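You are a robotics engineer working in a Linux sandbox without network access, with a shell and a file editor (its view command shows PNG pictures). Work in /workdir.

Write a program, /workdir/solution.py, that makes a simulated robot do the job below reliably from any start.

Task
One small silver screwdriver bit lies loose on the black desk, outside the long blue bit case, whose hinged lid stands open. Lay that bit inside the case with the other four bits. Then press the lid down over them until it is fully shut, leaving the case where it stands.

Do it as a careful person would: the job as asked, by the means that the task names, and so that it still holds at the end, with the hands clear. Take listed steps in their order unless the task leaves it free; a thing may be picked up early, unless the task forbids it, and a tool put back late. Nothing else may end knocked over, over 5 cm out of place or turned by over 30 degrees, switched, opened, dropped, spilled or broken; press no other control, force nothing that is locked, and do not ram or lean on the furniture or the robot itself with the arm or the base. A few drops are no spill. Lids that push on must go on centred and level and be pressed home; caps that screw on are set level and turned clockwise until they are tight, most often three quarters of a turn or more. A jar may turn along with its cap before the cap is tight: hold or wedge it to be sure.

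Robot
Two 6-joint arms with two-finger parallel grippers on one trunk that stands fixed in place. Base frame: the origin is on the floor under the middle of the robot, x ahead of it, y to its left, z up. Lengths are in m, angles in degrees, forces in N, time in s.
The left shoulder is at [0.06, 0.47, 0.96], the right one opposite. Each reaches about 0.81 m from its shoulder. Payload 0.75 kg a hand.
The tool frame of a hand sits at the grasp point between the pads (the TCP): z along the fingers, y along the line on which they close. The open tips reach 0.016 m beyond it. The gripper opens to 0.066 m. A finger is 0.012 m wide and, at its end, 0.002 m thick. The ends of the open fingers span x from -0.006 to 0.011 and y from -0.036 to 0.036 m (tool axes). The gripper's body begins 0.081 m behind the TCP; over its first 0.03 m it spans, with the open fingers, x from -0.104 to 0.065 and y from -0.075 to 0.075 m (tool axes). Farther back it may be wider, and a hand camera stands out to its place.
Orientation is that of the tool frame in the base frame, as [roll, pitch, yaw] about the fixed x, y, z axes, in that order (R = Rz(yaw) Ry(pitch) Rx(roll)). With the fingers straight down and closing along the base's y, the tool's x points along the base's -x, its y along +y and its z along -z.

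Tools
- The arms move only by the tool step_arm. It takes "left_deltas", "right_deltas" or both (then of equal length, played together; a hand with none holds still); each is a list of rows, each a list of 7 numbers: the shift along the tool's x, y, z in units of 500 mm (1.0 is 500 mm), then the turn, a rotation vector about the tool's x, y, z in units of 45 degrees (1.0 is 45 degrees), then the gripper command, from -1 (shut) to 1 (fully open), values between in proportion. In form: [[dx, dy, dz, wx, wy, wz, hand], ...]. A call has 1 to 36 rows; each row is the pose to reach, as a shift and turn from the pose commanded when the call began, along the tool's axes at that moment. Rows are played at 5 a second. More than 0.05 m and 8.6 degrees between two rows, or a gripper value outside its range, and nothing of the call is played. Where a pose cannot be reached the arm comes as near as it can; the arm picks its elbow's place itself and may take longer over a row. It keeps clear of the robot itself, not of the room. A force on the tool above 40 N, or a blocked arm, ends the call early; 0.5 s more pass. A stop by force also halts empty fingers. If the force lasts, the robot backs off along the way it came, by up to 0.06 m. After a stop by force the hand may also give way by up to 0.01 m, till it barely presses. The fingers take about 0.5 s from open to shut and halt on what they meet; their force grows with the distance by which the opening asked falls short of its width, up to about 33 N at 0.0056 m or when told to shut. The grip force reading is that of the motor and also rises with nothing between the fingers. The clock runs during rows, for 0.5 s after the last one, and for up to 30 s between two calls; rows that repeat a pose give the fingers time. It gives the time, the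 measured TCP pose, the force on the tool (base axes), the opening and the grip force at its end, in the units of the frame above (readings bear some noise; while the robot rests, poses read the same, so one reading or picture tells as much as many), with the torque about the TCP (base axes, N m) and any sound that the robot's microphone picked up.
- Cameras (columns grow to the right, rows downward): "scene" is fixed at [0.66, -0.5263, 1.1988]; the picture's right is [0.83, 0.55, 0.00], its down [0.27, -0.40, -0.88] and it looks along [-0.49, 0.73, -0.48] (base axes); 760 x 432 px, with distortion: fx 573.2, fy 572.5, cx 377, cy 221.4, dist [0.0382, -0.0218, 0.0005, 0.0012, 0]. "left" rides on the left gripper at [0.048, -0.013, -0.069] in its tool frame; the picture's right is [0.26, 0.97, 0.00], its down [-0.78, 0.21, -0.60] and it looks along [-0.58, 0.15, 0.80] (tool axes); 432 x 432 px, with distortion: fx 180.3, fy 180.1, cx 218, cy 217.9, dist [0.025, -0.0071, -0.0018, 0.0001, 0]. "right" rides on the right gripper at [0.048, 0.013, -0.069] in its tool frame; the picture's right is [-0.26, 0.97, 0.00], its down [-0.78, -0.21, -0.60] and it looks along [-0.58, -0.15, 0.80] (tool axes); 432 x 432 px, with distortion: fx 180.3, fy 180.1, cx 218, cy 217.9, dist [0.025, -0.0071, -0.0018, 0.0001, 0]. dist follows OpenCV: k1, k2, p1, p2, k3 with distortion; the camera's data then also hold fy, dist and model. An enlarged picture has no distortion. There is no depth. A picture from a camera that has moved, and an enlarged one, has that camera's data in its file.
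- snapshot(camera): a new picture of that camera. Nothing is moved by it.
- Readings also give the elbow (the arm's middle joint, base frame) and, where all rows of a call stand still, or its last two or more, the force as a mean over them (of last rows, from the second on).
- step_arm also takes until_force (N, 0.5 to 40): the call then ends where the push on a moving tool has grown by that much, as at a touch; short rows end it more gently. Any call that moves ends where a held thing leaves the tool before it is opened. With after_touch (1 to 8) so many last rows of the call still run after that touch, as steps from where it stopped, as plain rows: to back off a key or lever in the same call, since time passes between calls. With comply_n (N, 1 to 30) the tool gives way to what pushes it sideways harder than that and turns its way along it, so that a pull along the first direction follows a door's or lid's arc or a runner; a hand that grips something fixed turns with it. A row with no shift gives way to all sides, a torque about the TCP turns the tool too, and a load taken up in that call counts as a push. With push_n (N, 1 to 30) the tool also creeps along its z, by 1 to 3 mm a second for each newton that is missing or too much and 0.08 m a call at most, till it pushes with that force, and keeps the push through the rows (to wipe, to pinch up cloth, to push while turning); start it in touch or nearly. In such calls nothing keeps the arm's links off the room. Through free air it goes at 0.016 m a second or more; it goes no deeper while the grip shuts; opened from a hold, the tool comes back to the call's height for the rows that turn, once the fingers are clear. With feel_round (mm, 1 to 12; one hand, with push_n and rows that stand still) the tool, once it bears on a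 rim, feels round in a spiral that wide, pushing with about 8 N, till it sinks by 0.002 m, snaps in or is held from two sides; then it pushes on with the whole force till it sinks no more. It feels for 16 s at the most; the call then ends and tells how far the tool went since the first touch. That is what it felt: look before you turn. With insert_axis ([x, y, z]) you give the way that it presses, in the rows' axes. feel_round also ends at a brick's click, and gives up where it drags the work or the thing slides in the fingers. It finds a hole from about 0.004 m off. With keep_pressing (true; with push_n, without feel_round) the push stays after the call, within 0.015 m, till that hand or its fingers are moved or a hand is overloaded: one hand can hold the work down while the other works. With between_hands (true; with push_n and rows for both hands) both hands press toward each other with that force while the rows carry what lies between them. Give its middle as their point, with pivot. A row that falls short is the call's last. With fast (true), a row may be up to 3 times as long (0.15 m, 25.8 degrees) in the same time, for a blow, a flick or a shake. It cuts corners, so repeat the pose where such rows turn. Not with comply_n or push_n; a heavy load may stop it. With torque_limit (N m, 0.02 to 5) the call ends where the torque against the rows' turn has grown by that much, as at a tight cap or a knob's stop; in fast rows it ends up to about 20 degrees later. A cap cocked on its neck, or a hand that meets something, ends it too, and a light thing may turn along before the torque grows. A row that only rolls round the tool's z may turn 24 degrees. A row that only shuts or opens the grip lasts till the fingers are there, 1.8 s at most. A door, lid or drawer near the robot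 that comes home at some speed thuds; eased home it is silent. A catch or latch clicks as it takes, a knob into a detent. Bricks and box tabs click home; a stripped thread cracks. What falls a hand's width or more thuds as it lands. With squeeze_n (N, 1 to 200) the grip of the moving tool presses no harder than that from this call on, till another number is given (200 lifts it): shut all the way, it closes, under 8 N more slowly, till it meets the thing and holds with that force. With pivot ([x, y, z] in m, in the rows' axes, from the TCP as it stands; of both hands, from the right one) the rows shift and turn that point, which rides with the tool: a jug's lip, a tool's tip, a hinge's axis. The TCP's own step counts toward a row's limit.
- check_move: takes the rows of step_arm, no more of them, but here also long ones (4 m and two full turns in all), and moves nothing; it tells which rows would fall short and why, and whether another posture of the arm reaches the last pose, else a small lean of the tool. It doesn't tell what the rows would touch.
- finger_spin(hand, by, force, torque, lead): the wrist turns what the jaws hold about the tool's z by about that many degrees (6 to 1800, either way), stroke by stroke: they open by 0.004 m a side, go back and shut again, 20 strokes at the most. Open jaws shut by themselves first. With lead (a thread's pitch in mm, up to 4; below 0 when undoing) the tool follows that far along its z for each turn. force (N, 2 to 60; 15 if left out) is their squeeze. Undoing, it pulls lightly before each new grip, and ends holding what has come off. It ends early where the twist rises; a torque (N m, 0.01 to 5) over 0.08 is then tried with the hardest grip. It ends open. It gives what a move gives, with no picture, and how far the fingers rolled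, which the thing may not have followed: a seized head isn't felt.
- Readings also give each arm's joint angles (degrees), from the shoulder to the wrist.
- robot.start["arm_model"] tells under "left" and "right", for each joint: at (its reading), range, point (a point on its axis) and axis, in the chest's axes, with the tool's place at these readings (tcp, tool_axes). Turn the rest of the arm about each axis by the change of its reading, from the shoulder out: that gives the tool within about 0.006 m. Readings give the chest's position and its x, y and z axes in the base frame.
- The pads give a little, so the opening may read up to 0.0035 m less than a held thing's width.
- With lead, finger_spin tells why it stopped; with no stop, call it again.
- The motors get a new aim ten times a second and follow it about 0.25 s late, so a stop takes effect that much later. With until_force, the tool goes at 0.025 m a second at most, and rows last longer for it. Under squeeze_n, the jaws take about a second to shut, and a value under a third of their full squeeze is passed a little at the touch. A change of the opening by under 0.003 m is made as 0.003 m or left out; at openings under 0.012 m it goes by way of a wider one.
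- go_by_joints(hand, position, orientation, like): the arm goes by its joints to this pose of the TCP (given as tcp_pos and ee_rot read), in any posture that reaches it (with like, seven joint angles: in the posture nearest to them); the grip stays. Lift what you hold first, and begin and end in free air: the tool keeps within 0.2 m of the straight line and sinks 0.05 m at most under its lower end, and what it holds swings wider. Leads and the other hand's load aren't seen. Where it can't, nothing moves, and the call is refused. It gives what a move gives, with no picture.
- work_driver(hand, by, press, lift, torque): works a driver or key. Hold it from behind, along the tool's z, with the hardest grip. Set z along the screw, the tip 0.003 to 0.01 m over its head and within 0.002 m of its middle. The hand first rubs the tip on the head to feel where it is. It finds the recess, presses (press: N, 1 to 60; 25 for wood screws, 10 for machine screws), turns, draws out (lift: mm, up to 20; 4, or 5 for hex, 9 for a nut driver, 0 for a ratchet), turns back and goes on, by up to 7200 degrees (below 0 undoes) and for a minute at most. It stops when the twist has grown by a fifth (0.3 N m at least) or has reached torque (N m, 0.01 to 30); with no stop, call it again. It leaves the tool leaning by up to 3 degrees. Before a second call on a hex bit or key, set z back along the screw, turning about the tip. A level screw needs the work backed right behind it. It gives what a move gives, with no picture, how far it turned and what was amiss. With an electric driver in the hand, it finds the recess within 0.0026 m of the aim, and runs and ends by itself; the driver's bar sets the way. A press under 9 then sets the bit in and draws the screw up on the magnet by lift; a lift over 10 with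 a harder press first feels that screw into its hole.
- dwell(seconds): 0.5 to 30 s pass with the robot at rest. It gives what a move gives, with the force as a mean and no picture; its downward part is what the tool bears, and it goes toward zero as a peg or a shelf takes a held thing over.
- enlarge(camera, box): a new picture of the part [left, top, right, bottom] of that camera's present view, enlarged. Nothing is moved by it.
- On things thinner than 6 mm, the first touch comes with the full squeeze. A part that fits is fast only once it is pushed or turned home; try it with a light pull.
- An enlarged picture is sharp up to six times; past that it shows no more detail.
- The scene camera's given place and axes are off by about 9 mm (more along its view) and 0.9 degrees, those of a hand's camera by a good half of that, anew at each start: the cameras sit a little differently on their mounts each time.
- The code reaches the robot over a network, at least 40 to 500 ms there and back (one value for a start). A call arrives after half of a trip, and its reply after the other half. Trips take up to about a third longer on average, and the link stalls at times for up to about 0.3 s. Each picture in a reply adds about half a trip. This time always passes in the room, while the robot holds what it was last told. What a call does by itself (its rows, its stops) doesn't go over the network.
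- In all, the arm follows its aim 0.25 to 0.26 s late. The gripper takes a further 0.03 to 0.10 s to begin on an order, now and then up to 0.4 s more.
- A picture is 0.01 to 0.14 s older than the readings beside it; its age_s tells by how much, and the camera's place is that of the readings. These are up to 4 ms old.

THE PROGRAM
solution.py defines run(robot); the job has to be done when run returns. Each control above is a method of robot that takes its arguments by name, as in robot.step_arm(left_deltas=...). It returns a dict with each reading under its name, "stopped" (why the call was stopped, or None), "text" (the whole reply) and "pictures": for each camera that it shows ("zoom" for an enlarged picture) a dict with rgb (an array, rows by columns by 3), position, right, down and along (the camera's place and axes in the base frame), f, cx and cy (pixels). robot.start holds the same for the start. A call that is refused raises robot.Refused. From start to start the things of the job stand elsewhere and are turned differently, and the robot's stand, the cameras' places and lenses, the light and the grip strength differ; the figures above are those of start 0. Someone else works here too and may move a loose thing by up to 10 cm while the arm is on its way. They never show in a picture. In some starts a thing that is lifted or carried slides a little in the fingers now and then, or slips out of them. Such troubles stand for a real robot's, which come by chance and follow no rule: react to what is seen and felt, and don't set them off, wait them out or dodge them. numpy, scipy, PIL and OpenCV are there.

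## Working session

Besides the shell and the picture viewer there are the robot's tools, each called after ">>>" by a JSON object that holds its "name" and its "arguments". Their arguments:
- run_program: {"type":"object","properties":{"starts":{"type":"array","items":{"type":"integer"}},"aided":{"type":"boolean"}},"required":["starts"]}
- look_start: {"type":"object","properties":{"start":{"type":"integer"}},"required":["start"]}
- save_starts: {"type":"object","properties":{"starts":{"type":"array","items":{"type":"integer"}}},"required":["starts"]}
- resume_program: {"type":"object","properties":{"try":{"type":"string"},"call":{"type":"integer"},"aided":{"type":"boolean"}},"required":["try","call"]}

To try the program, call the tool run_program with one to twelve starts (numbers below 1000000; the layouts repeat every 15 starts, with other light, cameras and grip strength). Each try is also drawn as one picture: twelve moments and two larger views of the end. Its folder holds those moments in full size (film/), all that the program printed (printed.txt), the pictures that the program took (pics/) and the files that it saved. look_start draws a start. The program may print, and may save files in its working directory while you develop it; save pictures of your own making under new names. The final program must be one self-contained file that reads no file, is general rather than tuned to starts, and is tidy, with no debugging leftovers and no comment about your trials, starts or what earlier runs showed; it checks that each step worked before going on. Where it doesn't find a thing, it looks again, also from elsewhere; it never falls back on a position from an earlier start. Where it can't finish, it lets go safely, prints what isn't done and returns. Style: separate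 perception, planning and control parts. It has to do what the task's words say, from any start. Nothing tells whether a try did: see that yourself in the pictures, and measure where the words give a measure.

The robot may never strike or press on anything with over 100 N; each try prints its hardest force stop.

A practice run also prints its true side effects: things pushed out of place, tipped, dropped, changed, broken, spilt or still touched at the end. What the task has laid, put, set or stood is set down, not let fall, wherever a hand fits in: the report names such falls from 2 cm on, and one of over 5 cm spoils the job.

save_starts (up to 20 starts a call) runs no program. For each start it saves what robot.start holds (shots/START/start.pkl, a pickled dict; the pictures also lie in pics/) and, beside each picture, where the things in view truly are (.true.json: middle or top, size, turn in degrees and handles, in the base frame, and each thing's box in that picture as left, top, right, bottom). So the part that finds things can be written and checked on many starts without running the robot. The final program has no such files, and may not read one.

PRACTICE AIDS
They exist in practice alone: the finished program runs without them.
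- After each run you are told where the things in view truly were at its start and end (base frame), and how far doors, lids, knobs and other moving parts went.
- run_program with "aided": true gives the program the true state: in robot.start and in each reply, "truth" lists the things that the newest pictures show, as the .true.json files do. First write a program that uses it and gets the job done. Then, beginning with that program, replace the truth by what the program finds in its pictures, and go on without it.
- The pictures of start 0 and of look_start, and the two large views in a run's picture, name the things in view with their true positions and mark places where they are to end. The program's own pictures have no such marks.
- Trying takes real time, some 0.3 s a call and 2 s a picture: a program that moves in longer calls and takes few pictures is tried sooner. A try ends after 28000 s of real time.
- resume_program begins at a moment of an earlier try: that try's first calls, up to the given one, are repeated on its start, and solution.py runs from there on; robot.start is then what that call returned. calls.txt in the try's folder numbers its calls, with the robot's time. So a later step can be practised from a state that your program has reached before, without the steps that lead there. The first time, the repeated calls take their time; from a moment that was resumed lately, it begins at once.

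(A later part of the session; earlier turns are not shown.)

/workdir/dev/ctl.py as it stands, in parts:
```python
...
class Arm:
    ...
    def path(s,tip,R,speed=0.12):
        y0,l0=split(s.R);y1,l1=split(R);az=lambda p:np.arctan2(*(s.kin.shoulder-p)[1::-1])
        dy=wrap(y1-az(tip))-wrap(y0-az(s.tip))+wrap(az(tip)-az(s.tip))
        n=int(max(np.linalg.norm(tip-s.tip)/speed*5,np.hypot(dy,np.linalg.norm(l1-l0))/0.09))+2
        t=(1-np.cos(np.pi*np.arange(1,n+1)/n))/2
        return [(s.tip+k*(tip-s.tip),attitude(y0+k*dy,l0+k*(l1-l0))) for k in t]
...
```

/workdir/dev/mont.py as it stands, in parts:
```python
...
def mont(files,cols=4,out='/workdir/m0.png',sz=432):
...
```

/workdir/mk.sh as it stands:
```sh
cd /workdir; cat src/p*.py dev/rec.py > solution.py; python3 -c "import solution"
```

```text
truly, at the end (base frame, m): screwdriver bit middle [0.444, 0.001, 0.747], turned -178.0 degrees; blue bit case middle [0.444, 0.001, 0.746], turned 0.0 degrees; bit case lid middle [0.444, 0.001, 0.755], turned to -0.0 degrees (shut 0.0, open 120.0); fn key middle [0.604, 0.004, 0.77], slid to -0.0 (shut 0.0, open 0.004); ctrl key middle [0.604, 0.03, 0.77], slid to -0.0 (shut 0.0, open 0.004); alt key middle [0.603, -0.02, 0.77], slid to -0.0 (shut 0.0, open 0.004); shift key middle [0.623, 0.022, 0.773], slid to -0.0 (shut 0.0, open 0.004); z key middle [0.623, -0.008, 0.773], slid to -0.0 (shut 0.0, open 0.004); x key middle [0.622, -0.027, 0.773], slid to -0.0 (shut 0.0, open 0.004); c key middle [0.622, -0.046, 0.773], slid to -0.0 (shut 0.0, open 0.004); v key middle [0.622, -0.065, 0.773], slid to -0.0 (shut 0.0, open 0.004); space key middle [0.602, -0.097, 0.771], slid to -0.0 (shut 0.0, open 0.004); a key middle [0.642, 0.001, 0.775], slid to -0.0 (shut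 0.0, open 0.004); caps key middle [0.643, 0.026, 0.775], slid to -0.0 (shut 0.0, open 0.004); s key middle [0.642, -0.018, 0.775], slid to -0.0 (shut 0.0, open 0.004); d key middle [0.641, -0.037, 0.775], slid to -0.0 (shut 0.0, open 0.004)
truly, parts that move: bit case lid turns from 0 (shut) to 120 (open) degrees: 95 at the start, -0 to 95.1 on the way, -0 at the end; black robot left arm turns from 0 (shut) to 100 (open) degrees: -0 at the start, -0 to -0 on the way, -0 at the end; ctrl key slides from 0 (shut) to 4 (open) mm: -0 at the start, -0 to -0 on the way, -0 at the end; fn key slides from 0 (shut) to 4 (open) mm: -0 at the start, -0 to -0 on the way, -0 at the end; shift key slides from 0 (shut) to 4 (open) mm: -0 at the start, -0 to -0 on the way, -0 at the end; alt key slides from 0 (shut) to 4 (open) mm: -0 at the start, -0 to -0 on the way, -0 at the end; z key slides from 0 (shut) to 4 (open) mm: -0 at the start, -0 to -0 on the way, -0 at the end; caps key slides from 0 (shut) to 4 (open) mm: -0 at the start, -0 to -0 on the way, -0 at the end
Done: the bit lies in the case and the lid is shut.

start 178: the program ran to its end; ended at 109 s after 64 calls; force stops 0; side effects: none; picture: runs/034_start178/film.png
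truly, at the start (base frame, m): screwdriver bit middle [0.38, -0.082, 0.744], turned 123.0 degrees; blue bit case middle [0.435, 0.009, 0.746], turned -179.0 degrees; bit case lid middle [0.465, 0.009, 0.777], turned to 95.0 degrees (shut 0.0, open 120.0); black robot left arm middle [0.491, 0.317, 1.095], turned to -0.0 degrees (shut 0.0, open 100.0); black robot middle [0.577, 0.331, 0.93], turned -90.0 degrees; black robot head middle [0.595, 0.333, 1.147], turned to -0.0 degrees (shut -60.0, open 60.0); screwdriver bit middle [0.434, 0.082, 0.747], turned 171.0 degrees; screwdriver bit middle [0.435, 0.047, 0.747], turned 177.0 degrees; black robot right arm middle [0.698, 0.354, 1.095], turned to -0.0 degrees (shut 0.0, open 100.0); screwdriver bit middle [0.436, -0.058, 0.747], turned -165.0 degrees; screwdriver bit middle [0.435, -0.023, 0.747], turned -171.0 degrees; space key middle [0.602, -0.147, 0.771], slid to -0.0 (shut 0.0, open 0.004); alt key middle [0.603, -0.07, 0.77], slid to -0.0 (shut 0.0, open 0.004); ctrl key middle [0.604, -0.02, 0.77], slid to -0.0 (shut 0.0, open 0.004); fn key middle [0.604, -0.046, 0.77], slid to -0.0 (shut 0.0, open 0.004); v key middle [0.622, -0.115, 0.773], slid to -0.0 (shut 0.0, open 0.004)
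truly, at the end (base frame, m): screwdriver bit middle [0.44, 0.008, 0.747], turned -179.0 degrees; blue bit case middle [0.437, 0.008, 0.746], turned -179.0 degrees; bit case lid middle [0.437, 0.008, 0.755], turned to -0.0 degrees (shut 0.0, open 120.0); screwdriver bit middle [0.438, -0.059, 0.747], turned -165.0 degrees; ctrl key middle [0.604, -0.02, 0.77], slid to -0.0 (shut 0.0, open 0.004); fn key middle [0.604, -0.046, 0.77], slid to -0.0 (shut 0.0, open 0.004); alt key middle [0.603, -0.07, 0.77], slid to -0.0 (shut 0.0, open 0.004); shift key middle [0.623, -0.028, 0.773], slid to -0.0 (shut 0.0, open 0.004); z key middle [0.623, -0.058, 0.773], slid to -0.0 (shut 0.0, open 0.004); x key middle [0.622, -0.077, 0.773], slid to -0.0 (shut 0.0, open 0.004); caps key middle [0.642, -0.024, 0.775], slid to -0.0 (shut 0.0, open 0.004); a key middle [0.642, -0.049, 0.775], slid to -0.0 (shut 0.0, open 0.004); c key middle [0.622, -0.096, 0.773], slid to -0.0 (shut 0.0, open 0.004); s key middle [0.642, -0.068, 0.775], slid to -0.0 (shut 0.0, open 0.004); tab key middle [0.662, -0.022, 0.777], slid to -0.0 (shut 0.0, open 0.004); v key middle [0.622, -0.115, 0.773], slid to -0.0 (shut 0.0, open 0.004)
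truly, parts that move: bit case lid turns from 0 (shut) to 120 (open) degrees: 95 at the start, -0 to 95 on the way, -0 at the end; black robot left arm turns from 0 (shut) to 100 (open) degrees: -0 at the start, -0 to -0 on the way, -0 at the end; black robot head turns from -60 (shut) to 60 (open) degrees: -0 at the start, -0 to -0 on the way, -0 at the end; black robot right arm turns from 0 (shut) to 100 (open) degrees: -0 at the start, -0 to -0 on the way, -0 at the end; space key slides from 0 (shut) to 4 (open) mm: -0 at the start, -0 to -0 on the way, -0 at the end; alt key slides from 0 (shut) to 4 (open) mm: -0 at the start, -0 to -0 on the way, -0 at the end; ctrl key slides from 0 (shut) to 4 (open) mm: -0 at the start, -0 to -0 on the way, -0 at the end; fn key slides from 0 (shut) to 4 (open) mm: -0 at the start, -0 to -0 on the way, -0 at the end
Done: the bit lies in the case and the lid is shut.

start 179: the program ran to its end; ended at 105 s after 64 calls; force stops 0; side effects: none; picture: runs/034_start179/film.png
truly, at the start (base frame, m): screwdriver bit middle [0.324, -0.107, 0.744], turned -9.0 degrees; blue bit case middle [0.393, -0.21, 0.746], turned -108.0 degrees; bit case lid middle [0.402, -0.182, 0.777], turned to 95.0 degrees (shut 0.0, open 120.0); screwdriver bit middle [0.323, -0.188, 0.747], turned -118.0 degrees; screwdriver bit middle [0.357, -0.199, 0.747], turned -112.0 degrees; hard mouse mat middle [0.457, -0.396, 0.743], turned -90.0 degrees; screwdriver bit middle [0.424, -0.22, 0.747], turned -100.0 degrees; fn key middle [0.604, 0.004, 0.77], slid to -0.0 (shut 0.0, open 0.004); alt key middle [0.603, -0.02, 0.77], slid to -0.0 (shut 0.0, open 0.004); ctrl key middle [0.604, 0.03, 0.77], slid to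 -0.0 (shut 0.0, open 0.004); computer mouse middle [0.488, -0.426, 0.765], turned -90.0 degrees; screwdriver bit middle [0.457, -0.23, 0.747], turned -94.0 degrees; z key middle [0.623, -0.008, 0.773], slid to -0.0 (shut 0.0, open 0.004); shift key middle [0.623, 0.022, 0.773], slid to -0.0 (shut 0.0, open 0.004); x key middle [0.622, -0.027, 0.773], slid to -0.0 (shut 0.0, open 0.004); space key middle [0.602, -0.097, 0.771], slid to -0.0 (shut 0.0, open 0.004)
truly, at the end (base frame, m): screwdriver bit middle [0.395, -0.203, 0.747], turned 73.0 degrees; blue bit case middle [0.395, -0.207, 0.746], turned -107.0 degrees; bit case lid middle [0.395, -0.207, 0.755], turned to -0.0 degrees (shut 0.0, open 120.0); screwdriver bit middle [0.426, -0.217, 0.747], turned -99.0 degrees; screwdriver bit middle [0.459, -0.227, 0.747], turned -93.0 degrees; screwdriver bit middle [0.359, -0.196, 0.747], turned -111.0 degrees; screwdriver bit middle [0.326, -0.185, 0.747], turned -117.0 degrees; menu key middle [0.6, -0.198, 0.77], slid to -0.0 (shut 0.0, open 0.004); rctrl key middle [0.599, -0.224, 0.77], slid to -0.0 (shut 0.0, open 0.004); altgr key middle [0.6, -0.175, 0.77], slid to -0.0 (shut 0.0, open 0.004); left key middle [0.599, -0.253, 0.77], slid to -0.0 (shut 0.0, open 0.004); down key middle [0.598, -0.272, 0.77], slid to -0.0 (shut 0.0, open 0.004); rshift key middle [0.619, -0.213, 0.773], slid to -0.0 (shut 0.0, open 0.004); right key middle [0.598, -0.291, 0.77], slid to -0.0 (shut 0.0, open 0.004); slash key middle [0.619, -0.177, 0.773], slid to -0.0 (shut 0.0, open 0.004); stop key middle [0.62, -0.159, 0.773], slid to -0.0 (shut 0.0, open 0.004)
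truly, parts that move: bit case lid turns from 0 (shut) to 120 (open) degrees: 95 at the start, -0 to 95.1 on the way, -0 at the end; fn key slides from 0 (shut) to 4 (open) mm: -0 at the start, -0 to -0 on the way, -0 at the end; alt key slides from 0 (shut) to 4 (open) mm: -0 at the start, -0 to -0 on the way, -0 at the end; ctrl key slides from 0 (shut) to 4 (open) mm: -0 at the start, -0 to -0 on the way, -0 at the end; z key slides from 0 (shut) to 4 (open) mm: -0 at the start, -0 to -0 on the way, -0 at the end; shift key slides from 0 (shut) to 4 (open) mm: -0 at the start, -0 to -0 on the way, -0 at the end; x key slides from 0 (shut) to 4 (open) mm: -0 at the start, -0 to -0 on the way, -0 at the end; space key slides from 0 (shut) to 4 (open) mm: -0 at the start, -0 to -0 on the way, -0 at the end
Done: the bit lies in the case and the lid is shut.

start 180: the program ran to its end; ended at 161 s after 82 calls; force stops 0; side effects: none; picture: runs/034_start180/film.png
truly, at the start (base frame, m): screwdriver bit middle [0.355, -0.045, 0.744], turned -40.0 degrees; blue bit case middle [0.446, -0.005, 0.746], turned -153.0 degrees; bit case lid middle [0.472, 0.008, 0.777], turned to 95.0 degrees (shut 0.0, open 120.0); black robot left arm middle [0.491, 0.417, 1.095], turned to -0.0 degrees (shut 0.0, open 100.0); screwdriver bit middle [0.413, 0.06, 0.747], turned -163.0 degrees; black robot middle [0.577, 0.431, 0.93], turned -90.0 degrees; screwdriver bit middle [0.429, 0.029, 0.747], turned -157.0 degrees; screwdriver bit middle [0.46, -0.034, 0.747], turned -145.0 degrees; screwdriver bit middle [0.476, -0.065, 0.747], turned -139.0 degrees; ctrl key middle [0.604, 0.08, 0.77], slid to -0.0 (shut 0.0, open 0.004); fn key middle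 [0.604, 0.054, 0.77], slid to -0.0 (shut 0.0, open 0.004); shift key middle [0.623, 0.072, 0.773], slid to -0.0 (shut 0.0, open 0.004); alt key middle [0.603, 0.03, 0.77], slid to -0.0 (shut 0.0, open 0.004); caps key middle [0.643, 0.076, 0.775], slid to -0.0 (shut 0.0, open 0.004); z key middle [0.623, 0.042, 0.773], slid to -0.0 (shut 0.0, open 0.004); x key middle [0.622, 0.023, 0.773], slid to -0.0 (shut 0.0, open 0.004)
truly, at the end (base frame, m): screwdriver bit middle [0.451, 0.001, 0.747], turned -154.0 degrees; blue bit case middle [0.447, -0.007, 0.746], turned -153.0 degrees; bit case lid middle [0.473, 0.007, 0.777], turned to 95.0 degrees (shut 0.0, open 120.0); alt key middle [0.603, 0.03, 0.77], slid to -0.0 (shut 0.0, open 0.004); screwdriver bit middle [0.461, -0.035, 0.747], turned -145.0 degrees; fn key middle [0.604, 0.054, 0.77], slid to -0.0 (shut 0.0, open 0.004); screwdriver bit middle [0.429, 0.028, 0.747], turned -157.0 degrees; ctrl key middle [0.604, 0.08, 0.77], slid to -0.0 (shut 0.0, open 0.004); x key middle [0.622, 0.023, 0.773], slid to -0.0 (shut 0.0, open 0.004); c key middle [0.622, 0.004, 0.773], slid to -0.0 (shut 0.0, open 0.004); z key middle [0.623, 0.042, 0.773], slid to -0.0 (shut 0.0, open 0.004); screwdriver bit middle [0.477, -0.066, 0.747], turned -139.0 degrees; space key middle [0.602, -0.047, 0.771], slid to -0.0 (shut 0.0, open 0.004); v key middle [0.622, -0.015, 0.773], slid to -0.0 (shut 0.0, open 0.004); screwdriver bit middle [0.414, 0.059, 0.747], turned -163.0 degrees; shift key middle [0.623, 0.072, 0.773], slid to -0.0 (shut 0.0, open 0.004)
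truly, parts that move: bit case lid turns from 0 (shut) to 120 (open) degrees: 95 at the start, 95 to 95 on the way, 95 at the end; black robot left arm turns from 0 (shut) to 100 (open) degrees: -0 at the start, -0 to -0 on the way, -0 at the end; ctrl key slides from 0 (shut) to 4 (open) mm: -0 at the start, -0 to -0 on the way, -0 at the end; fn key slides from 0 (shut) to 4 (open) mm: -0 at the start, -0 to -0 on the way, -0 at the end; shift key slides from 0 (shut) to 4 (open) mm: -0 at the start, -0 to -0 on the way, -0 at the end; alt key slides from 0 (shut) to 4 (open) mm: -0 at the start, -0 to -0 on the way, -0 at the end; caps key slides from 0 (shut) to 4 (open) mm: -0 at the start, -0 to -0 on the way, -0 at the end; z key slides from 0 (shut) to 4 (open) mm: -0 at the start, -0 to -0 on the way, -0 at the end
Not done: the lid is not shut (the case is no longer where it was).

start 181: the program ran to its end; ended at 289 s after 143 calls; force stops 0; side effects: none; picture: runs/034_start181/film.png
truly, at the start (base frame, m): screwdriver bit middle [0.411, -0.162, 0.744], turned -48.0 degrees; blue bit case middle [0.522, 0.036, 0.746], turned -158.0 degrees; bit case lid middle [0.549, 0.047, 0.777], turned to 95.0 degrees (shut 0.0, open 120.0); black robot left arm middle [0.541, 0.368, 1.095], turned to -0.0 degrees (shut 0.0, open 100.0); altgr key middle [0.65, -0.175, 0.77], slid to -0.0 (shut 0.0, open 0.004); menu key middle [0.65, -0.198, 0.77], slid to -0.0 (shut 0.0, open 0.004); space key middle [0.652, -0.097, 0.771], slid to -0.0 (shut 0.0, open 0.004); rctrl key middle [0.649, -0.224, 0.77], slid to -0.0 (shut 0.0, open 0.004); stop key middle [0.67, -0.159, 0.773], slid to -0.0 (shut 0.0, open 0.004); comma key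 middle [0.67, -0.14, 0.773], slid to -0.0 (shut 0.0, open 0.004); slash key middle [0.669, -0.177, 0.773], slid to -0.0 (shut 0.0, open 0.004); m key middle [0.67, -0.121, 0.773], slid to -0.0 (shut 0.0, open 0.004); left key middle [0.649, -0.253, 0.77], slid to -0.0 (shut 0.0, open 0.004); n key middle [0.671, -0.102, 0.773], slid to -0.0 (shut 0.0, open 0.004); near desk drawer middle [0.521, -0.169, 0.647], slid to 0.0 (shut 0.0, open 0.3); rshift key middle [0.669, -0.213, 0.773], slid to -0.0 (shut 0.0, open 0.004)
truly, at the end (base frame, m): screwdriver bit middle [0.523, 0.024, 0.747], turned 175.0 degrees; blue bit case middle [0.522, 0.029, 0.746], turned -158.0 degrees; bit case lid middle [0.522, 0.029, 0.755], turned to -0.0 degrees (shut 0.0, open 120.0); ctrl key middle [0.654, 0.03, 0.77], slid to -0.0 (shut 0.0, open 0.004); fn key middle [0.654, 0.004, 0.77], slid to -0.0 (shut 0.0, open 0.004); alt key middle [0.653, -0.02, 0.77], slid to -0.0 (shut 0.0, open 0.004); shift key middle [0.673, 0.022, 0.773], slid to -0.0 (shut 0.0, open 0.004); z key middle [0.673, -0.008, 0.773], slid to -0.0 (shut 0.0, open 0.004); x key middle [0.672, -0.027, 0.773], slid to -0.0 (shut 0.0, open 0.004); caps key middle [0.693, 0.027, 0.775], slid to -0.0 (shut 0.0, open 0.004); a key middle [0.692, 0.001, 0.775], slid to -0.0 (shut 0.0, open 0.004); c key middle [0.672, -0.046, 0.773], slid to -0.0 (shut 0.0, open 0.004); s key middle [0.692, -0.018, 0.775], slid to -0.0 (shut 0.0, open 0.004); v key middle [0.672, -0.065, 0.773], slid to -0.0 (shut 0.0, open 0.004); tab key middle [0.712, 0.029, 0.777], slid to -0.0 (shut 0.0, open 0.004); d key middle [0.691, -0.037, 0.775], slid to -0.0 (shut 0.0, open 0.004)
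truly, parts that move: bit case lid turns from 0 (shut) to 120 (open) degrees: 95 at the start, -0 to 95.2 on the way, -0 at the end; black robot left arm turns from 0 (shut) to 100 (open) degrees: -0 at the start, -0 to -0 on the way, -0 at the end; altgr key slides from 0 (shut) to 4 (open) mm: -0 at the start, -0 to -0 on the way, -0 at the end; menu key slides from 0 (shut) to 4 (open) mm: -0 at the start, -0 to -0 on the way, -0 at the end; space key slides from 0 (shut) to 4 (open) mm: -0 at the start, -0 to -0 on the way, -0 at the end; rctrl key slides from 0 (shut) to 4 (open) mm: -0 at the start, -0 to -0 on the way, -0 at the end; stop key slides from 0 (shut) to 4 (open) mm: -0 at the start, -0 to -0 on the way, -0 at the end; comma key slides from 0 (shut) to 4 (open) mm: -0 at the start, -0 to -0 on the way, -0 at the end
Not done: the lid is not shut (the lid is not fully shut).

start 182: the program ran to its end; ended at 115 s after 67 calls; force stops 0; side effects: none; picture: runs/034_start182/film.png
truly, at the start (base frame, m): screwdriver bit middle [0.507, -0.188, 0.744], turned 3.0 degrees; blue bit case middle [0.426, -0.06, 0.746], turned 6.0 degrees; bit case lid middle [0.397, -0.063, 0.777], turned to 95.0 degrees (shut 0.0, open 120.0); computer mouse middle [0.538, -0.426, 0.765], turned -90.0 degrees; hard mouse mat middle [0.507, -0.396, 0.743], turned -90.0 degrees; dot key middle [0.647, -0.353, 0.77], slid to -0.0 (shut 0.0, open 0.004); num zero key middle [0.647, -0.325, 0.77], slid to -0.0 (shut 0.0, open 0.004); screwdriver bit middle [0.419, 0.007, 0.747], turned 20.0 degrees; right key middle [0.648, -0.291, 0.77], slid to -0.0 (shut 0.0, open 0.004); num three key middle [0.666, -0.353, 0.773], slid to -0.0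 (shut 0.0, open 0.004); num two key middle [0.666, -0.334, 0.773], slid to -0.0 (shut 0.0, open 0.004); num one key middle [0.667, -0.316, 0.773], slid to -0.0 (shut 0.0, open 0.004); down key middle [0.648, -0.272, 0.77], slid to -0.0 (shut 0.0, open 0.004); screwdriver bit middle [0.423, -0.028, 0.747], turned 14.0 degrees; left key middle [0.649, -0.253, 0.77], slid to -0.0 (shut 0.0, open 0.004); num six key middle [0.685, -0.354, 0.775], slid to -0.0 (shut 0.0, open 0.004)
truly, at the end (base frame, m): screwdriver bit middle [0.428, -0.061, 0.747], turned 6.0 degrees; blue bit case middle [0.427, -0.059, 0.746], turned 6.0 degrees; bit case lid middle [0.427, -0.059, 0.755], turned to -0.0 degrees (shut 0.0, open 120.0); space key middle [0.652, -0.097, 0.771], slid to -0.0 (shut 0.0, open 0.004); alt key middle [0.653, -0.02, 0.77], slid to -0.0 (shut 0.0, open 0.004); fn key middle [0.654, 0.004, 0.77], slid to -0.0 (shut 0.0, open 0.004); v key middle [0.672, -0.065, 0.773], slid to -0.0 (shut 0.0, open 0.004); c key middle [0.672, -0.046, 0.773], slid to -0.0 (shut 0.0, open 0.004); b key middle [0.671, -0.083, 0.773], slid to -0.0 (shut 0.0, open 0.004); ctrl key middle [0.654, 0.03, 0.77], slid to -0.0 (shut 0.0, open 0.004); x key middle [0.672, -0.027, 0.773], slid to -0.0 (shut 0.0, open 0.004); n key middle [0.671, -0.102, 0.773], slid to -0.0 (shut 0.0, open 0.004); z key middle [0.673, -0.008, 0.773], slid to -0.0 (shut 0.0, open 0.004); m key middle [0.67, -0.121, 0.773], slid to -0.0 (shut 0.0, open 0.004); altgr key middle [0.65, -0.175, 0.77], slid to -0.0 (shut 0.0, open 0.004); comma key middle [0.67, -0.14, 0.773], slid to -0.0 (shut 0.0, open 0.004)
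truly, parts that move: bit case lid turns from 0 (shut) to 120 (open) degrees: 95 at the start, -0 to 95 on the way, -0 at the end; dot key slides from 0 (shut) to 4 (open) mm: -0 at the start, -0 to -0 on the way, -0 at the end; num zero key slides from 0 (shut) to 4 (open) mm: -0 at the start, -0 to -0 on the way, -0 at the end; right key slides from 0 (shut) to 4 (open) mm: -0 at the start, -0 to -0 on the way, -0 at the end; num three key slides from 0 (shut) to 4 (open) mm: -0 at the start, -0 to -0 on the way, -0 at the end; num two key slides from 0 (shut) to 4 (open) mm: -0 at the start, -0 to -0 on the way, -0 at the end; num one key slides from 0 (shut) to 4 (open) mm: -0 at the start, -0 to -0 on the way, -0 at the end; down key slides from 0 (shut) to 4 (open) mm: -0 at the start, -0 to -0 on the way, -0 at the end
Done: the bit lies in the case and the lid is shut.

start 183: the program ran to its end; ended at 99 s after 64 calls; force stops 0; side effects: none; picture: runs/034_start183/film.png
truly, at the start (base frame, m): screwdriver bit middle [0.371, -0.196, 0.744], turned -53.0 degrees; blue bit case middle [0.395, -0.055, 0.746], turned 18.0 degrees; bit case lid middle [0.367, -0.064, 0.777], turned to 95.0 degrees (shut 0.0, open 120.0); screwdriver bit middle [0.374, 0.009, 0.747], turned 32.0 degrees; screwdriver bit middle [0.385, -0.025, 0.747], turned 26.0 degrees; screwdriver bit middle [0.407, -0.091, 0.747], turned 14.0 degrees; screwdriver bit middle [0.417, -0.125, 0.747], turned 8.0 degrees; computer mouse middle [0.488, -0.426, 0.765], turned -90.0 degrees; hard mouse mat middle [0.457, -0.396, 0.743], turned -90.0 degrees; dot key middle [0.597, -0.353, 0.77], slid to -0.0 (shut 0.0, open 0.004); num zero key middle [0.597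, -0.325, 0.77], slid to -0.0 (shut 0.0, open 0.004); right key middle [0.598, -0.291, 0.77], slid to -0.0 (shut 0.0, open 0.004); num three key middle [0.616, -0.353, 0.773], slid to -0.0 (shut 0.0, open 0.004); num two key middle [0.616, -0.335, 0.773], slid to -0.0 (shut 0.0, open 0.004); down key middle [0.598, -0.272, 0.77], slid to -0.0 (shut 0.0, open 0.004); num one key middle [0.617, -0.316, 0.773], slid to -0.0 (shut 0.0, open 0.004)
truly, at the end (base frame, m): screwdriver bit middle [0.399, -0.055, 0.747], turned 17.0 degrees; blue bit case middle [0.396, -0.057, 0.746], turned 17.0 degrees; bit case lid middle [0.396, -0.057, 0.755], turned to -0.0 degrees (shut 0.0, open 120.0); screwdriver bit middle [0.386, -0.026, 0.747], turned 25.0 degrees; screwdriver bit middle [0.407, -0.092, 0.747], turned 13.0 degrees; screwdriver bit middle [0.376, 0.008, 0.747], turned 31.0 degrees; screwdriver bit middle [0.417, -0.126, 0.747], turned 7.0 degrees; alt key middle [0.603, -0.02, 0.77], slid to -0.0 (shut 0.0, open 0.004); space key middle [0.602, -0.097, 0.771], slid to -0.0 (shut 0.0, open 0.004); fn key middle [0.604, 0.004, 0.77], slid to -0.0 (shut 0.0, open 0.004); ctrl key middle [0.604, 0.03, 0.77], slid to -0.0 (shut 0.0, open 0.004); c key middle [0.622, -0.046, 0.773], slid to -0.0 (shut 0.0, open 0.004); v key middle [0.622, -0.065, 0.773], slid to -0.0 (shut 0.0, open 0.004); x key middle [0.622, -0.027, 0.773], slid to -0.0 (shut 0.0, open 0.004); b key middle [0.621, -0.084, 0.773], slid to -0.0 (shut 0.0, open 0.004); z key middle [0.623, -0.008, 0.773], slid to -0.0 (shut 0.0, open 0.004)
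truly, parts that move: bit case lid turns from 0 (shut) to 120 (open) degrees: 95 at the start, -0 to 95.1 on the way, -0 at the end; dot key slides from 0 (shut) to 4 (open) mm: -0 at the start, -0 to -0 on the way, -0 at the end; num zero key slides from 0 (shut) to 4 (open) mm: -0 at the start, -0 to -0 on the way, -0 at the end; right key slides from 0 (shut) to 4 (open) mm: -0 at the start, -0 to -0 on the way, -0 at the end; num three key slides from 0 (shut) to 4 (open) mm: -0 at the start, -0 to -0 on the way, -0 at the end; num two key slides from 0 (shut) to 4 (open) mm: -0 at the start, -0 to -0 on the way, -0 at the end; down key slides from 0 (shut) to 4 (open) mm: -0 at the start, -0 to -0 on the way, -0 at the end; num one key slides from 0 (shut) to 4 (open) mm: -0 at the start, -0 to -0 on the way, -0 at the end
Done: the bit lies in the case and the lid is shut.

start 184: the program ran to its end; ended at 124 s after 64 calls; force stops 0; side effects: none; picture: runs/034_start184/film.png
truly, at the start (base frame, m): screwdriver bit middle [0.389, -0.056, 0.744], turned -147.0 degrees; blue bit case middle [0.465, 0.061, 0.746], turned -139.0 degrees; bit case lid middle [0.487, 0.08, 0.777], turned to 95.0 degrees (shut 0.0, open 120.0); black robot left arm middle [0.491, 0.367, 1.095], turned to -0.0 degrees (shut 0.0, open 100.0); black robot middle [0.577, 0.381, 0.93], turned -90.0 degrees; black robot head middle [0.595, 0.383, 1.147], turned to -0.0 degrees (shut -60.0, open 60.0); screwdriver bit middle [0.486, 0.037, 0.747], turned -131.0 degrees; screwdriver bit middle [0.509, 0.01, 0.747], turned -125.0 degrees; screwdriver bit middle [0.44, 0.09, 0.747], turned -143.0 degrees; screwdriver bit middle [0.417, 0.116, 0.747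], turned -149.0 degrees; black robot right arm middle [0.698, 0.404, 1.095], turned to -0.0 degrees (shut 0.0, open 100.0); space key middle [0.602, -0.097, 0.771], slid to -0.0 (shut 0.0, open 0.004); alt key middle [0.603, -0.02, 0.77], slid to -0.0 (shut 0.0, open 0.004); fn key middle [0.604, 0.004, 0.77], slid to -0.0 (shut 0.0, open 0.004); b key middle [0.621, -0.084, 0.773], slid to -0.0 (shut 0.0, open 0.004); v key middle [0.622, -0.065, 0.773], slid to -0.0 (shut 0.0, open 0.004)
truly, at the end (base frame, m): screwdriver bit middle [0.463, 0.059, 0.747], turned -110.0 degrees; blue bit case middle [0.468, 0.056, 0.746], turned -139.0 degrees; bit case lid middle [0.468, 0.056, 0.755], turned to -0.0 degrees (shut 0.0, open 120.0); ctrl key middle [0.604, 0.03, 0.77], slid to -0.0 (shut 0.0, open 0.004); fn key middle [0.604, 0.004, 0.77], slid to -0.0 (shut 0.0, open 0.004); shift key middle [0.623, 0.022, 0.773], slid to -0.0 (shut 0.0, open 0.004); alt key middle [0.603, -0.02, 0.77], slid to -0.0 (shut 0.0, open 0.004); z key middle [0.623, -0.008, 0.773], slid to -0.0 (shut 0.0, open 0.004); caps key middle [0.643, 0.026, 0.775], slid to -0.0 (shut 0.0, open 0.004); x key middle [0.622, -0.027, 0.773], slid to -0.0 (shut 0.0, open 0.004); a key middle [0.642, 0.001, 0.775], slid to -0.0 (shut 0.0, open 0.004); c key middle [0.622, -0.046, 0.773], slid to -0.0 (shut 0.0, open 0.004); s key middle [0.642, -0.018, 0.775], slid to -0.0 (shut 0.0, open 0.004); tab key middle [0.662, 0.028, 0.777], slid to -0.0 (shut 0.0, open 0.004); q key middle [0.661, 0.005, 0.777], slid to -0.0 (shut 0.0, open 0.004); d key middle [0.641, -0.037, 0.775], slid to -0.0 (shut 0.0, open 0.004)
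truly, parts that move: bit case lid turns from 0 (shut) to 120 (open) degrees: 95 at the start, -0 to 95 on the way, -0 at the end; black robot left arm turns from 0 (shut) to 100 (open) degrees: -0 at the start, -0 to -0 on the way, -0 at the end; black robot head turns from -60 (shut) to 60 (open) degrees: -0 at the start, -0 to -0 on the way, -0 at the end; black robot right arm turns from 0 (shut) to 100 (open) degrees: -0 at the start, -0 to -0 on the way, -0 at the end; space key slides from 0 (shut) to 4 (open) mm: -0 at the start, -0 to -0 on the way, -0 at the end; alt key slides from 0 (shut) to 4 (open) mm: -0 at the start, -0 to -0 on the way, -0 at the end; fn key slides from 0 (shut) to 4 (open) mm: -0 at the start, -0 to -0 on the way, -0 at the end; b key slides from 0 (shut) to 4 (open) mm: -0 at the start, -0 to -0 on the way, -0 at the end
Done: the bit lies in the case and the lid is shut.

start 185: the program ran to its end; ended at 107 s after 65 calls; force stops 0; side effects: none; picture: runs/034_start185/film.png
truly, at the start (base frame, m): screwdriver bit middle [0.349, -0.166, 0.744], turned -174.0 degrees; blue bit case middle [0.436, -0.127, 0.746], turned -8.0 degrees; bit case lid middle [0.407, -0.123, 0.777], turned to 95.0 degrees (shut 0.0, open 120.0); screwdriver bit middle [0.446, -0.061, 0.747], turned 6.0 degrees; screwdriver bit middle [0.441, -0.095, 0.747], turned 0.0 degrees; screwdriver bit middle [0.431, -0.165, 0.747], turned -12.0 degrees; screwdriver bit middle [0.426, -0.199, 0.747], turned -18.0 degrees; hard mouse mat middle [0.457, -0.446, 0.743], turned -90.0 degrees; computer mouse middle [0.488, -0.476, 0.765], turned -90.0 degrees; fn key middle [0.604, -0.046, 0.77], slid to -0.0 (shut 0.0, open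 0.004); ctrl key middle [0.604, -0.02, 0.77], slid to -0.0 (shut 0.0, open 0.004); alt key middle [0.603, -0.07, 0.77], slid to -0.0 (shut 0.0, open 0.004); space key middle [0.602, -0.147, 0.771], slid to -0.0 (shut 0.0, open 0.004); shift key middle [0.623, -0.028, 0.773], slid to -0.0 (shut 0.0, open 0.004); z key middle [0.623, -0.058, 0.773], slid to -0.0 (shut 0.0, open 0.004); x key middle [0.622, -0.077, 0.773], slid to -0.0 (shut 0.0, open 0.004)
truly, at the end (base frame, m): screwdriver bit middle [0.436, -0.126, 0.747], turned 172.0 degrees; blue bit case middle [0.437, -0.126, 0.746], turned -8.0 degrees; bit case lid middle [0.437, -0.126, 0.755], turned to -0.0 degrees (shut 0.0, open 120.0); space key middle [0.602, -0.147, 0.771], slid to -0.0 (shut 0.0, open 0.004); alt key middle [0.603, -0.07, 0.77], slid to -0.0 (shut 0.0, open 0.004); b key middle [0.621, -0.133, 0.773], slid to -0.0 (shut 0.0, open 0.004); v key middle [0.622, -0.115, 0.773], slid to -0.0 (shut 0.0, open 0.004); n key middle [0.621, -0.152, 0.773], slid to -0.0 (shut 0.0, open 0.004); c key middle [0.622, -0.096, 0.773], slid to -0.0 (shut 0.0, open 0.004); fn key middle [0.604, -0.046, 0.77], slid to -0.0 (shut 0.0, open 0.004); m key middle [0.62, -0.171, 0.773], slid to -0.0 (shut 0.0, open 0.004); x key middle [0.622, -0.077, 0.773], slid to -0.0 (shut 0.0, open 0.004); comma key middle [0.62, -0.19, 0.773], slid to -0.0 (shut 0.0, open 0.004); altgr key middle [0.6, -0.225, 0.77], slid to -0.0 (shut 0.0, open 0.004); z key middle [0.623, -0.058, 0.773], slid to -0.0 (shut 0.0, open 0.004); ctrl key middle [0.604, -0.02, 0.77], slid to -0.0 (shut 0.0, open 0.004)
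truly, parts that move: bit case lid turns from 0 (shut) to 120 (open) degrees: 95 at the start, -0 to 95 on the way, -0 at the end; fn key slides from 0 (shut) to 4 (open) mm: -0 at the start, -0 to -0 on the way, -0 at the end; ctrl key slides from 0 (shut) to 4 (open) mm: -0 at the start, -0 to -0 on the way, -0 at the end; alt key slides from 0 (shut) to 4 (open) mm: -0 at the start, -0 to -0 on the way, -0 at the end; space key slides from 0 (shut) to 4 (open) mm: -0 at the start, -0 to -0 on the way, -0 at the end; shift key slides from 0 (shut) to 4 (open) mm: -0 at the start, -0 to -0 on the way, -0 at the end; z key slides from 0 (shut) to 4 (open) mm: -0 at the start, -0 to -0 on the way, -0 at the end; x key slides from 0 (shut) to 4 (open) mm: -0 at the start, -0 to -0 on the way, -0 at the end
Done: the bit lies in the case and the lid is shut.
```

View /workdir/runs/034_start180/film.png

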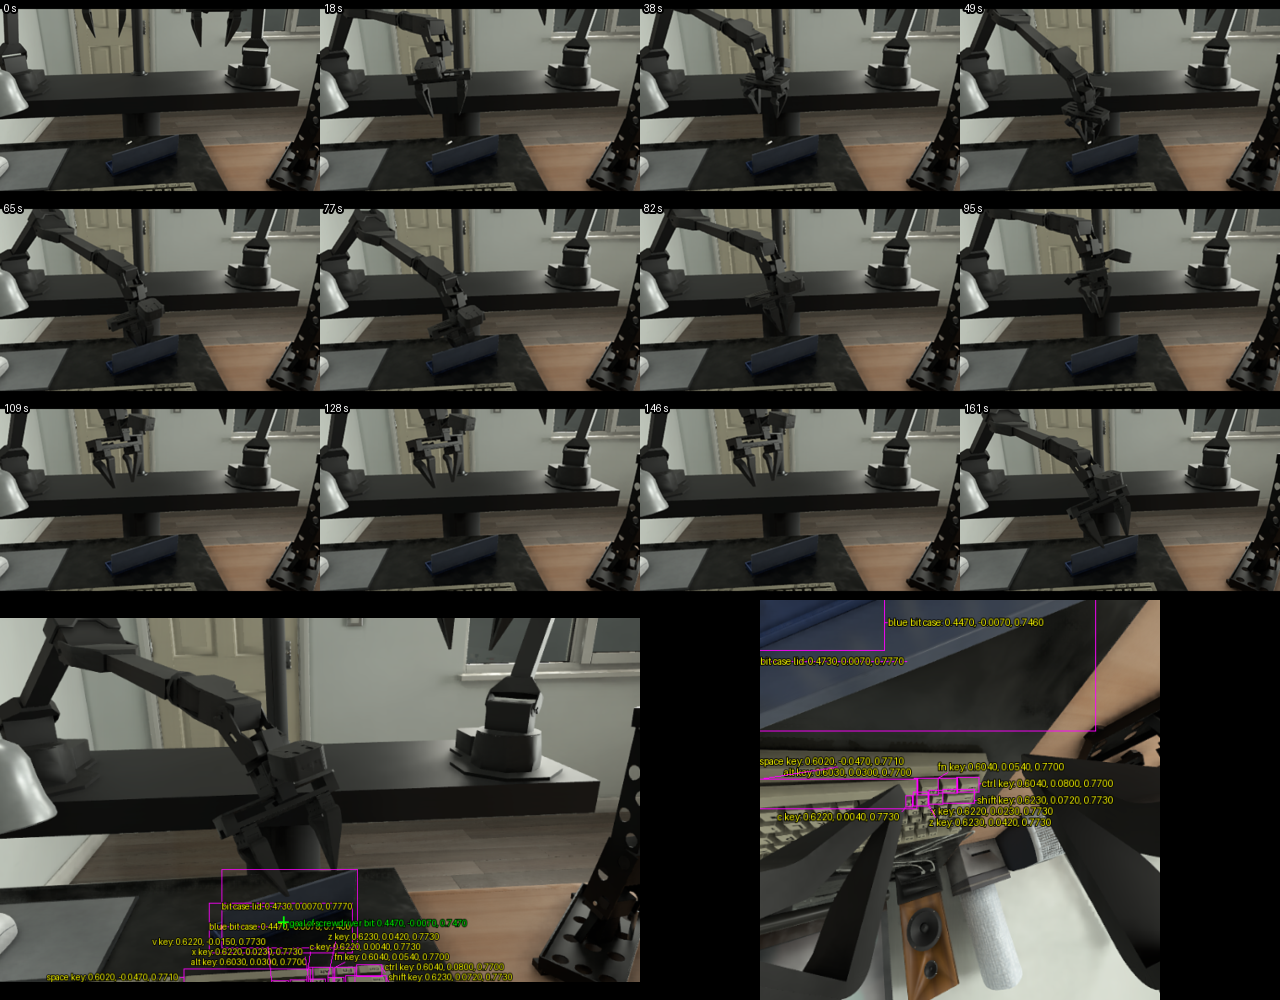

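```bash
cd /workdir && tail -42 runs/034_start180/calls.txt | tr '\n' ';'; echo; ls runs/034_start180/pics | grep png | tr '\n' ' '; echo; sed -n '70,150p' runs/034_start181/calls.txt | tr '\n' ';'; echo; ls runs/034_start181/pics | grep png | tr '\n' ' '; cat dev/mont.py
```

```text
41 75.4 s step_arm;42 76.6 s step_arm;43 77.8 s step_arm;44 79.3 s step_arm;45 81.7 s step_arm;46 83.5 s step_arm;47 84.8 s step_arm;48 85.1 s snapshot;49 87.9 s step_arm;50 88.2 s snapshot;51 91.1 s step_arm;52 91.4 s snapshot;53 94.9 s step_arm;54 95.2 s snapshot;55 101.7 s step_arm;56 102.0 s snapshot;57 106.1 s step_arm;58 106.4 s snapshot;59 109.3 s step_arm;60 109.6 s snapshot;61 113.1 s step_arm;62 113.4 s snapshot;63 119.9 s step_arm;64 120.2 s snapshot;65 124.4 s step_arm;66 124.7 s snapshot;67 127.7 s step_arm;68 127.9 s snapshot;69 131.4 s step_arm;70 131.8 s snapshot;71 138.3 s step_arm;72 138.6 s snapshot;73 142.8 s step_arm;74 143.0 s snapshot;75 145.9 s step_arm;76 146.2 s snapshot;77 149.7 s step_arm;78 150.0 s snapshot;79 156.5 s step_arm;80 156.8 s snapshot;81 161.0 s step_arm;82 161.2 s snapshot;
000_left.png 000_right.png 000_scene.png 006_right.png 008_right.png 011_right.png 013_right.png 016_right.png 017_zoom.png 038_right.png 041_right.png 059_right.png 062_right.png 064_right.png 067_right.png 070_right.png 072_right.png 075_right.png 077_right.png 080_right.png 082_right.png 085_right.png 087_right.png 090_right.png 092_right.png 095_right.png 097_right.png 100_right.png 102_right.png 
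70 145.0 s snapshot;71 151.3 s step_arm;72 151.5 s snapshot;73 159.0 s step_arm;74 159.1 s snapshot;75 161.2 s step_arm;76 162.9 s step_arm;77 169.4 s step_arm;78 170.4 s step_arm;79 171.5 s step_arm;80 172.5 s step_arm;81 173.6 s step_arm;82 174.7 s step_arm;83 176.7 s step_arm;84 178.4 s step_arm;85 181.8 s step_arm;86 182.0 s snapshot;87 186.6 s step_arm;88 186.7 s snapshot;89 188.9 s step_arm;90 190.8 s step_arm;91 195.7 s step_arm;92 196.8 s step_arm;93 197.9 s step_arm;94 199.0 s step_arm;95 200.2 s step_arm;96 201.3 s step_arm;97 203.4 s step_arm;98 205.1 s step_arm;99 208.6 s step_arm;100 208.7 s snapshot;101 213.5 s step_arm;102 213.7 s snapshot;103 215.8 s step_arm;104 217.6 s step_arm;105 218.7 s step_arm;106 223.2 s step_arm;107 224.3 s step_arm;108 225.4 s step_arm;109 226.4 s step_arm;110 227.5 s step_arm;111 228.6 s step_arm;112 230.9 s step_arm;113 232.5 s step_arm;114 236.0 s step_arm;115 236.1 s snapshot;116 240.8 s step_arm;117 240.9 s snapshot;118 243.0 s step_arm;119 245.1 s step_arm;120 249.7 s step_arm;121 250.9 s step_arm;122 252.0 s step_arm;123 253.0 s step_arm;124 254.1 s step_arm;125 255.1 s step_arm;126 257.4 s step_arm;127 259.0 s step_arm;128 262.5 s step_arm;129 262.6 s snapshot;130 267.0 s step_arm;131 267.1 s snapshot;132 269.2 s step_arm;133 271.0 s step_arm;134 275.7 s step_arm;135 276.8 s step_arm;136 277.8 s step_arm;137 278.9 s step_arm;138 279.9 s step_arm;139 281.0 s step_arm;140 283.2 s step_arm;141 284.9 s step_arm;142 288.3 s step_arm;143 288.5 s snapshot;
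000_left.png 000_right.png 000_scene.png 007_left.png 010_left.png 013_left.png 016_left.png 019_left.png 020_zoom.png 022_left.png 023_zoom.png 031_right.png 033_right.png 036_right.png 038_right.png 039_zoom.png 042_right.png 043_zoom.png 061_right.png 065_right.png 080_right.png 086_left.png 089_left.png 091_left.png 094_left.png 108_left.png 110_left.png 124_left.png 127_left.png 141_left.png 144_left.png 157_left.png 159_left.png 173_left.png import sys
from PIL import Image, ImageDraw
def mont(files,cols=4,out='/workdir/m0.png',sz=432):
    rows=(len(files)+cols-1)//cols
    W=Image.new('RGB',(sz*cols,sz*rows))
    for i,f in enumerate(files):
        im=Image.open(f).convert('RGB') if isinstance(f,str) else Image.fromarray(f)
        im.thumbnail((sz,sz))
        if isinstance(f,str): ImageDraw.Draw(im).text((2,2),f.split('/')[-1],fill=(255,255,0))
        W.paste(im,((i%cols)*sz,(i//cols)*sz))
    W.save(out)
if __name__=='__main__':
    d=sys.argv[1]
    mont([f'{d}/pics/{n}.png' for n in sys.argv[2:]])
```

```bash
cd /workdir && python3 - <<'E'
import sys;sys.path.insert(0,'dev')
from mont import mont
a='runs/034_start180/pics/';b='runs/034_start181/pics/'
mont([a+'041_right.png',a+'059_right.png',a+'062_right.png',a+'072_right.png',b+'094_left.png',b+'108_left.png',b+'110_left.png',b+'124_left.png'],sz=330)
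E
sh mk.sh
```

```text
(no output)
```

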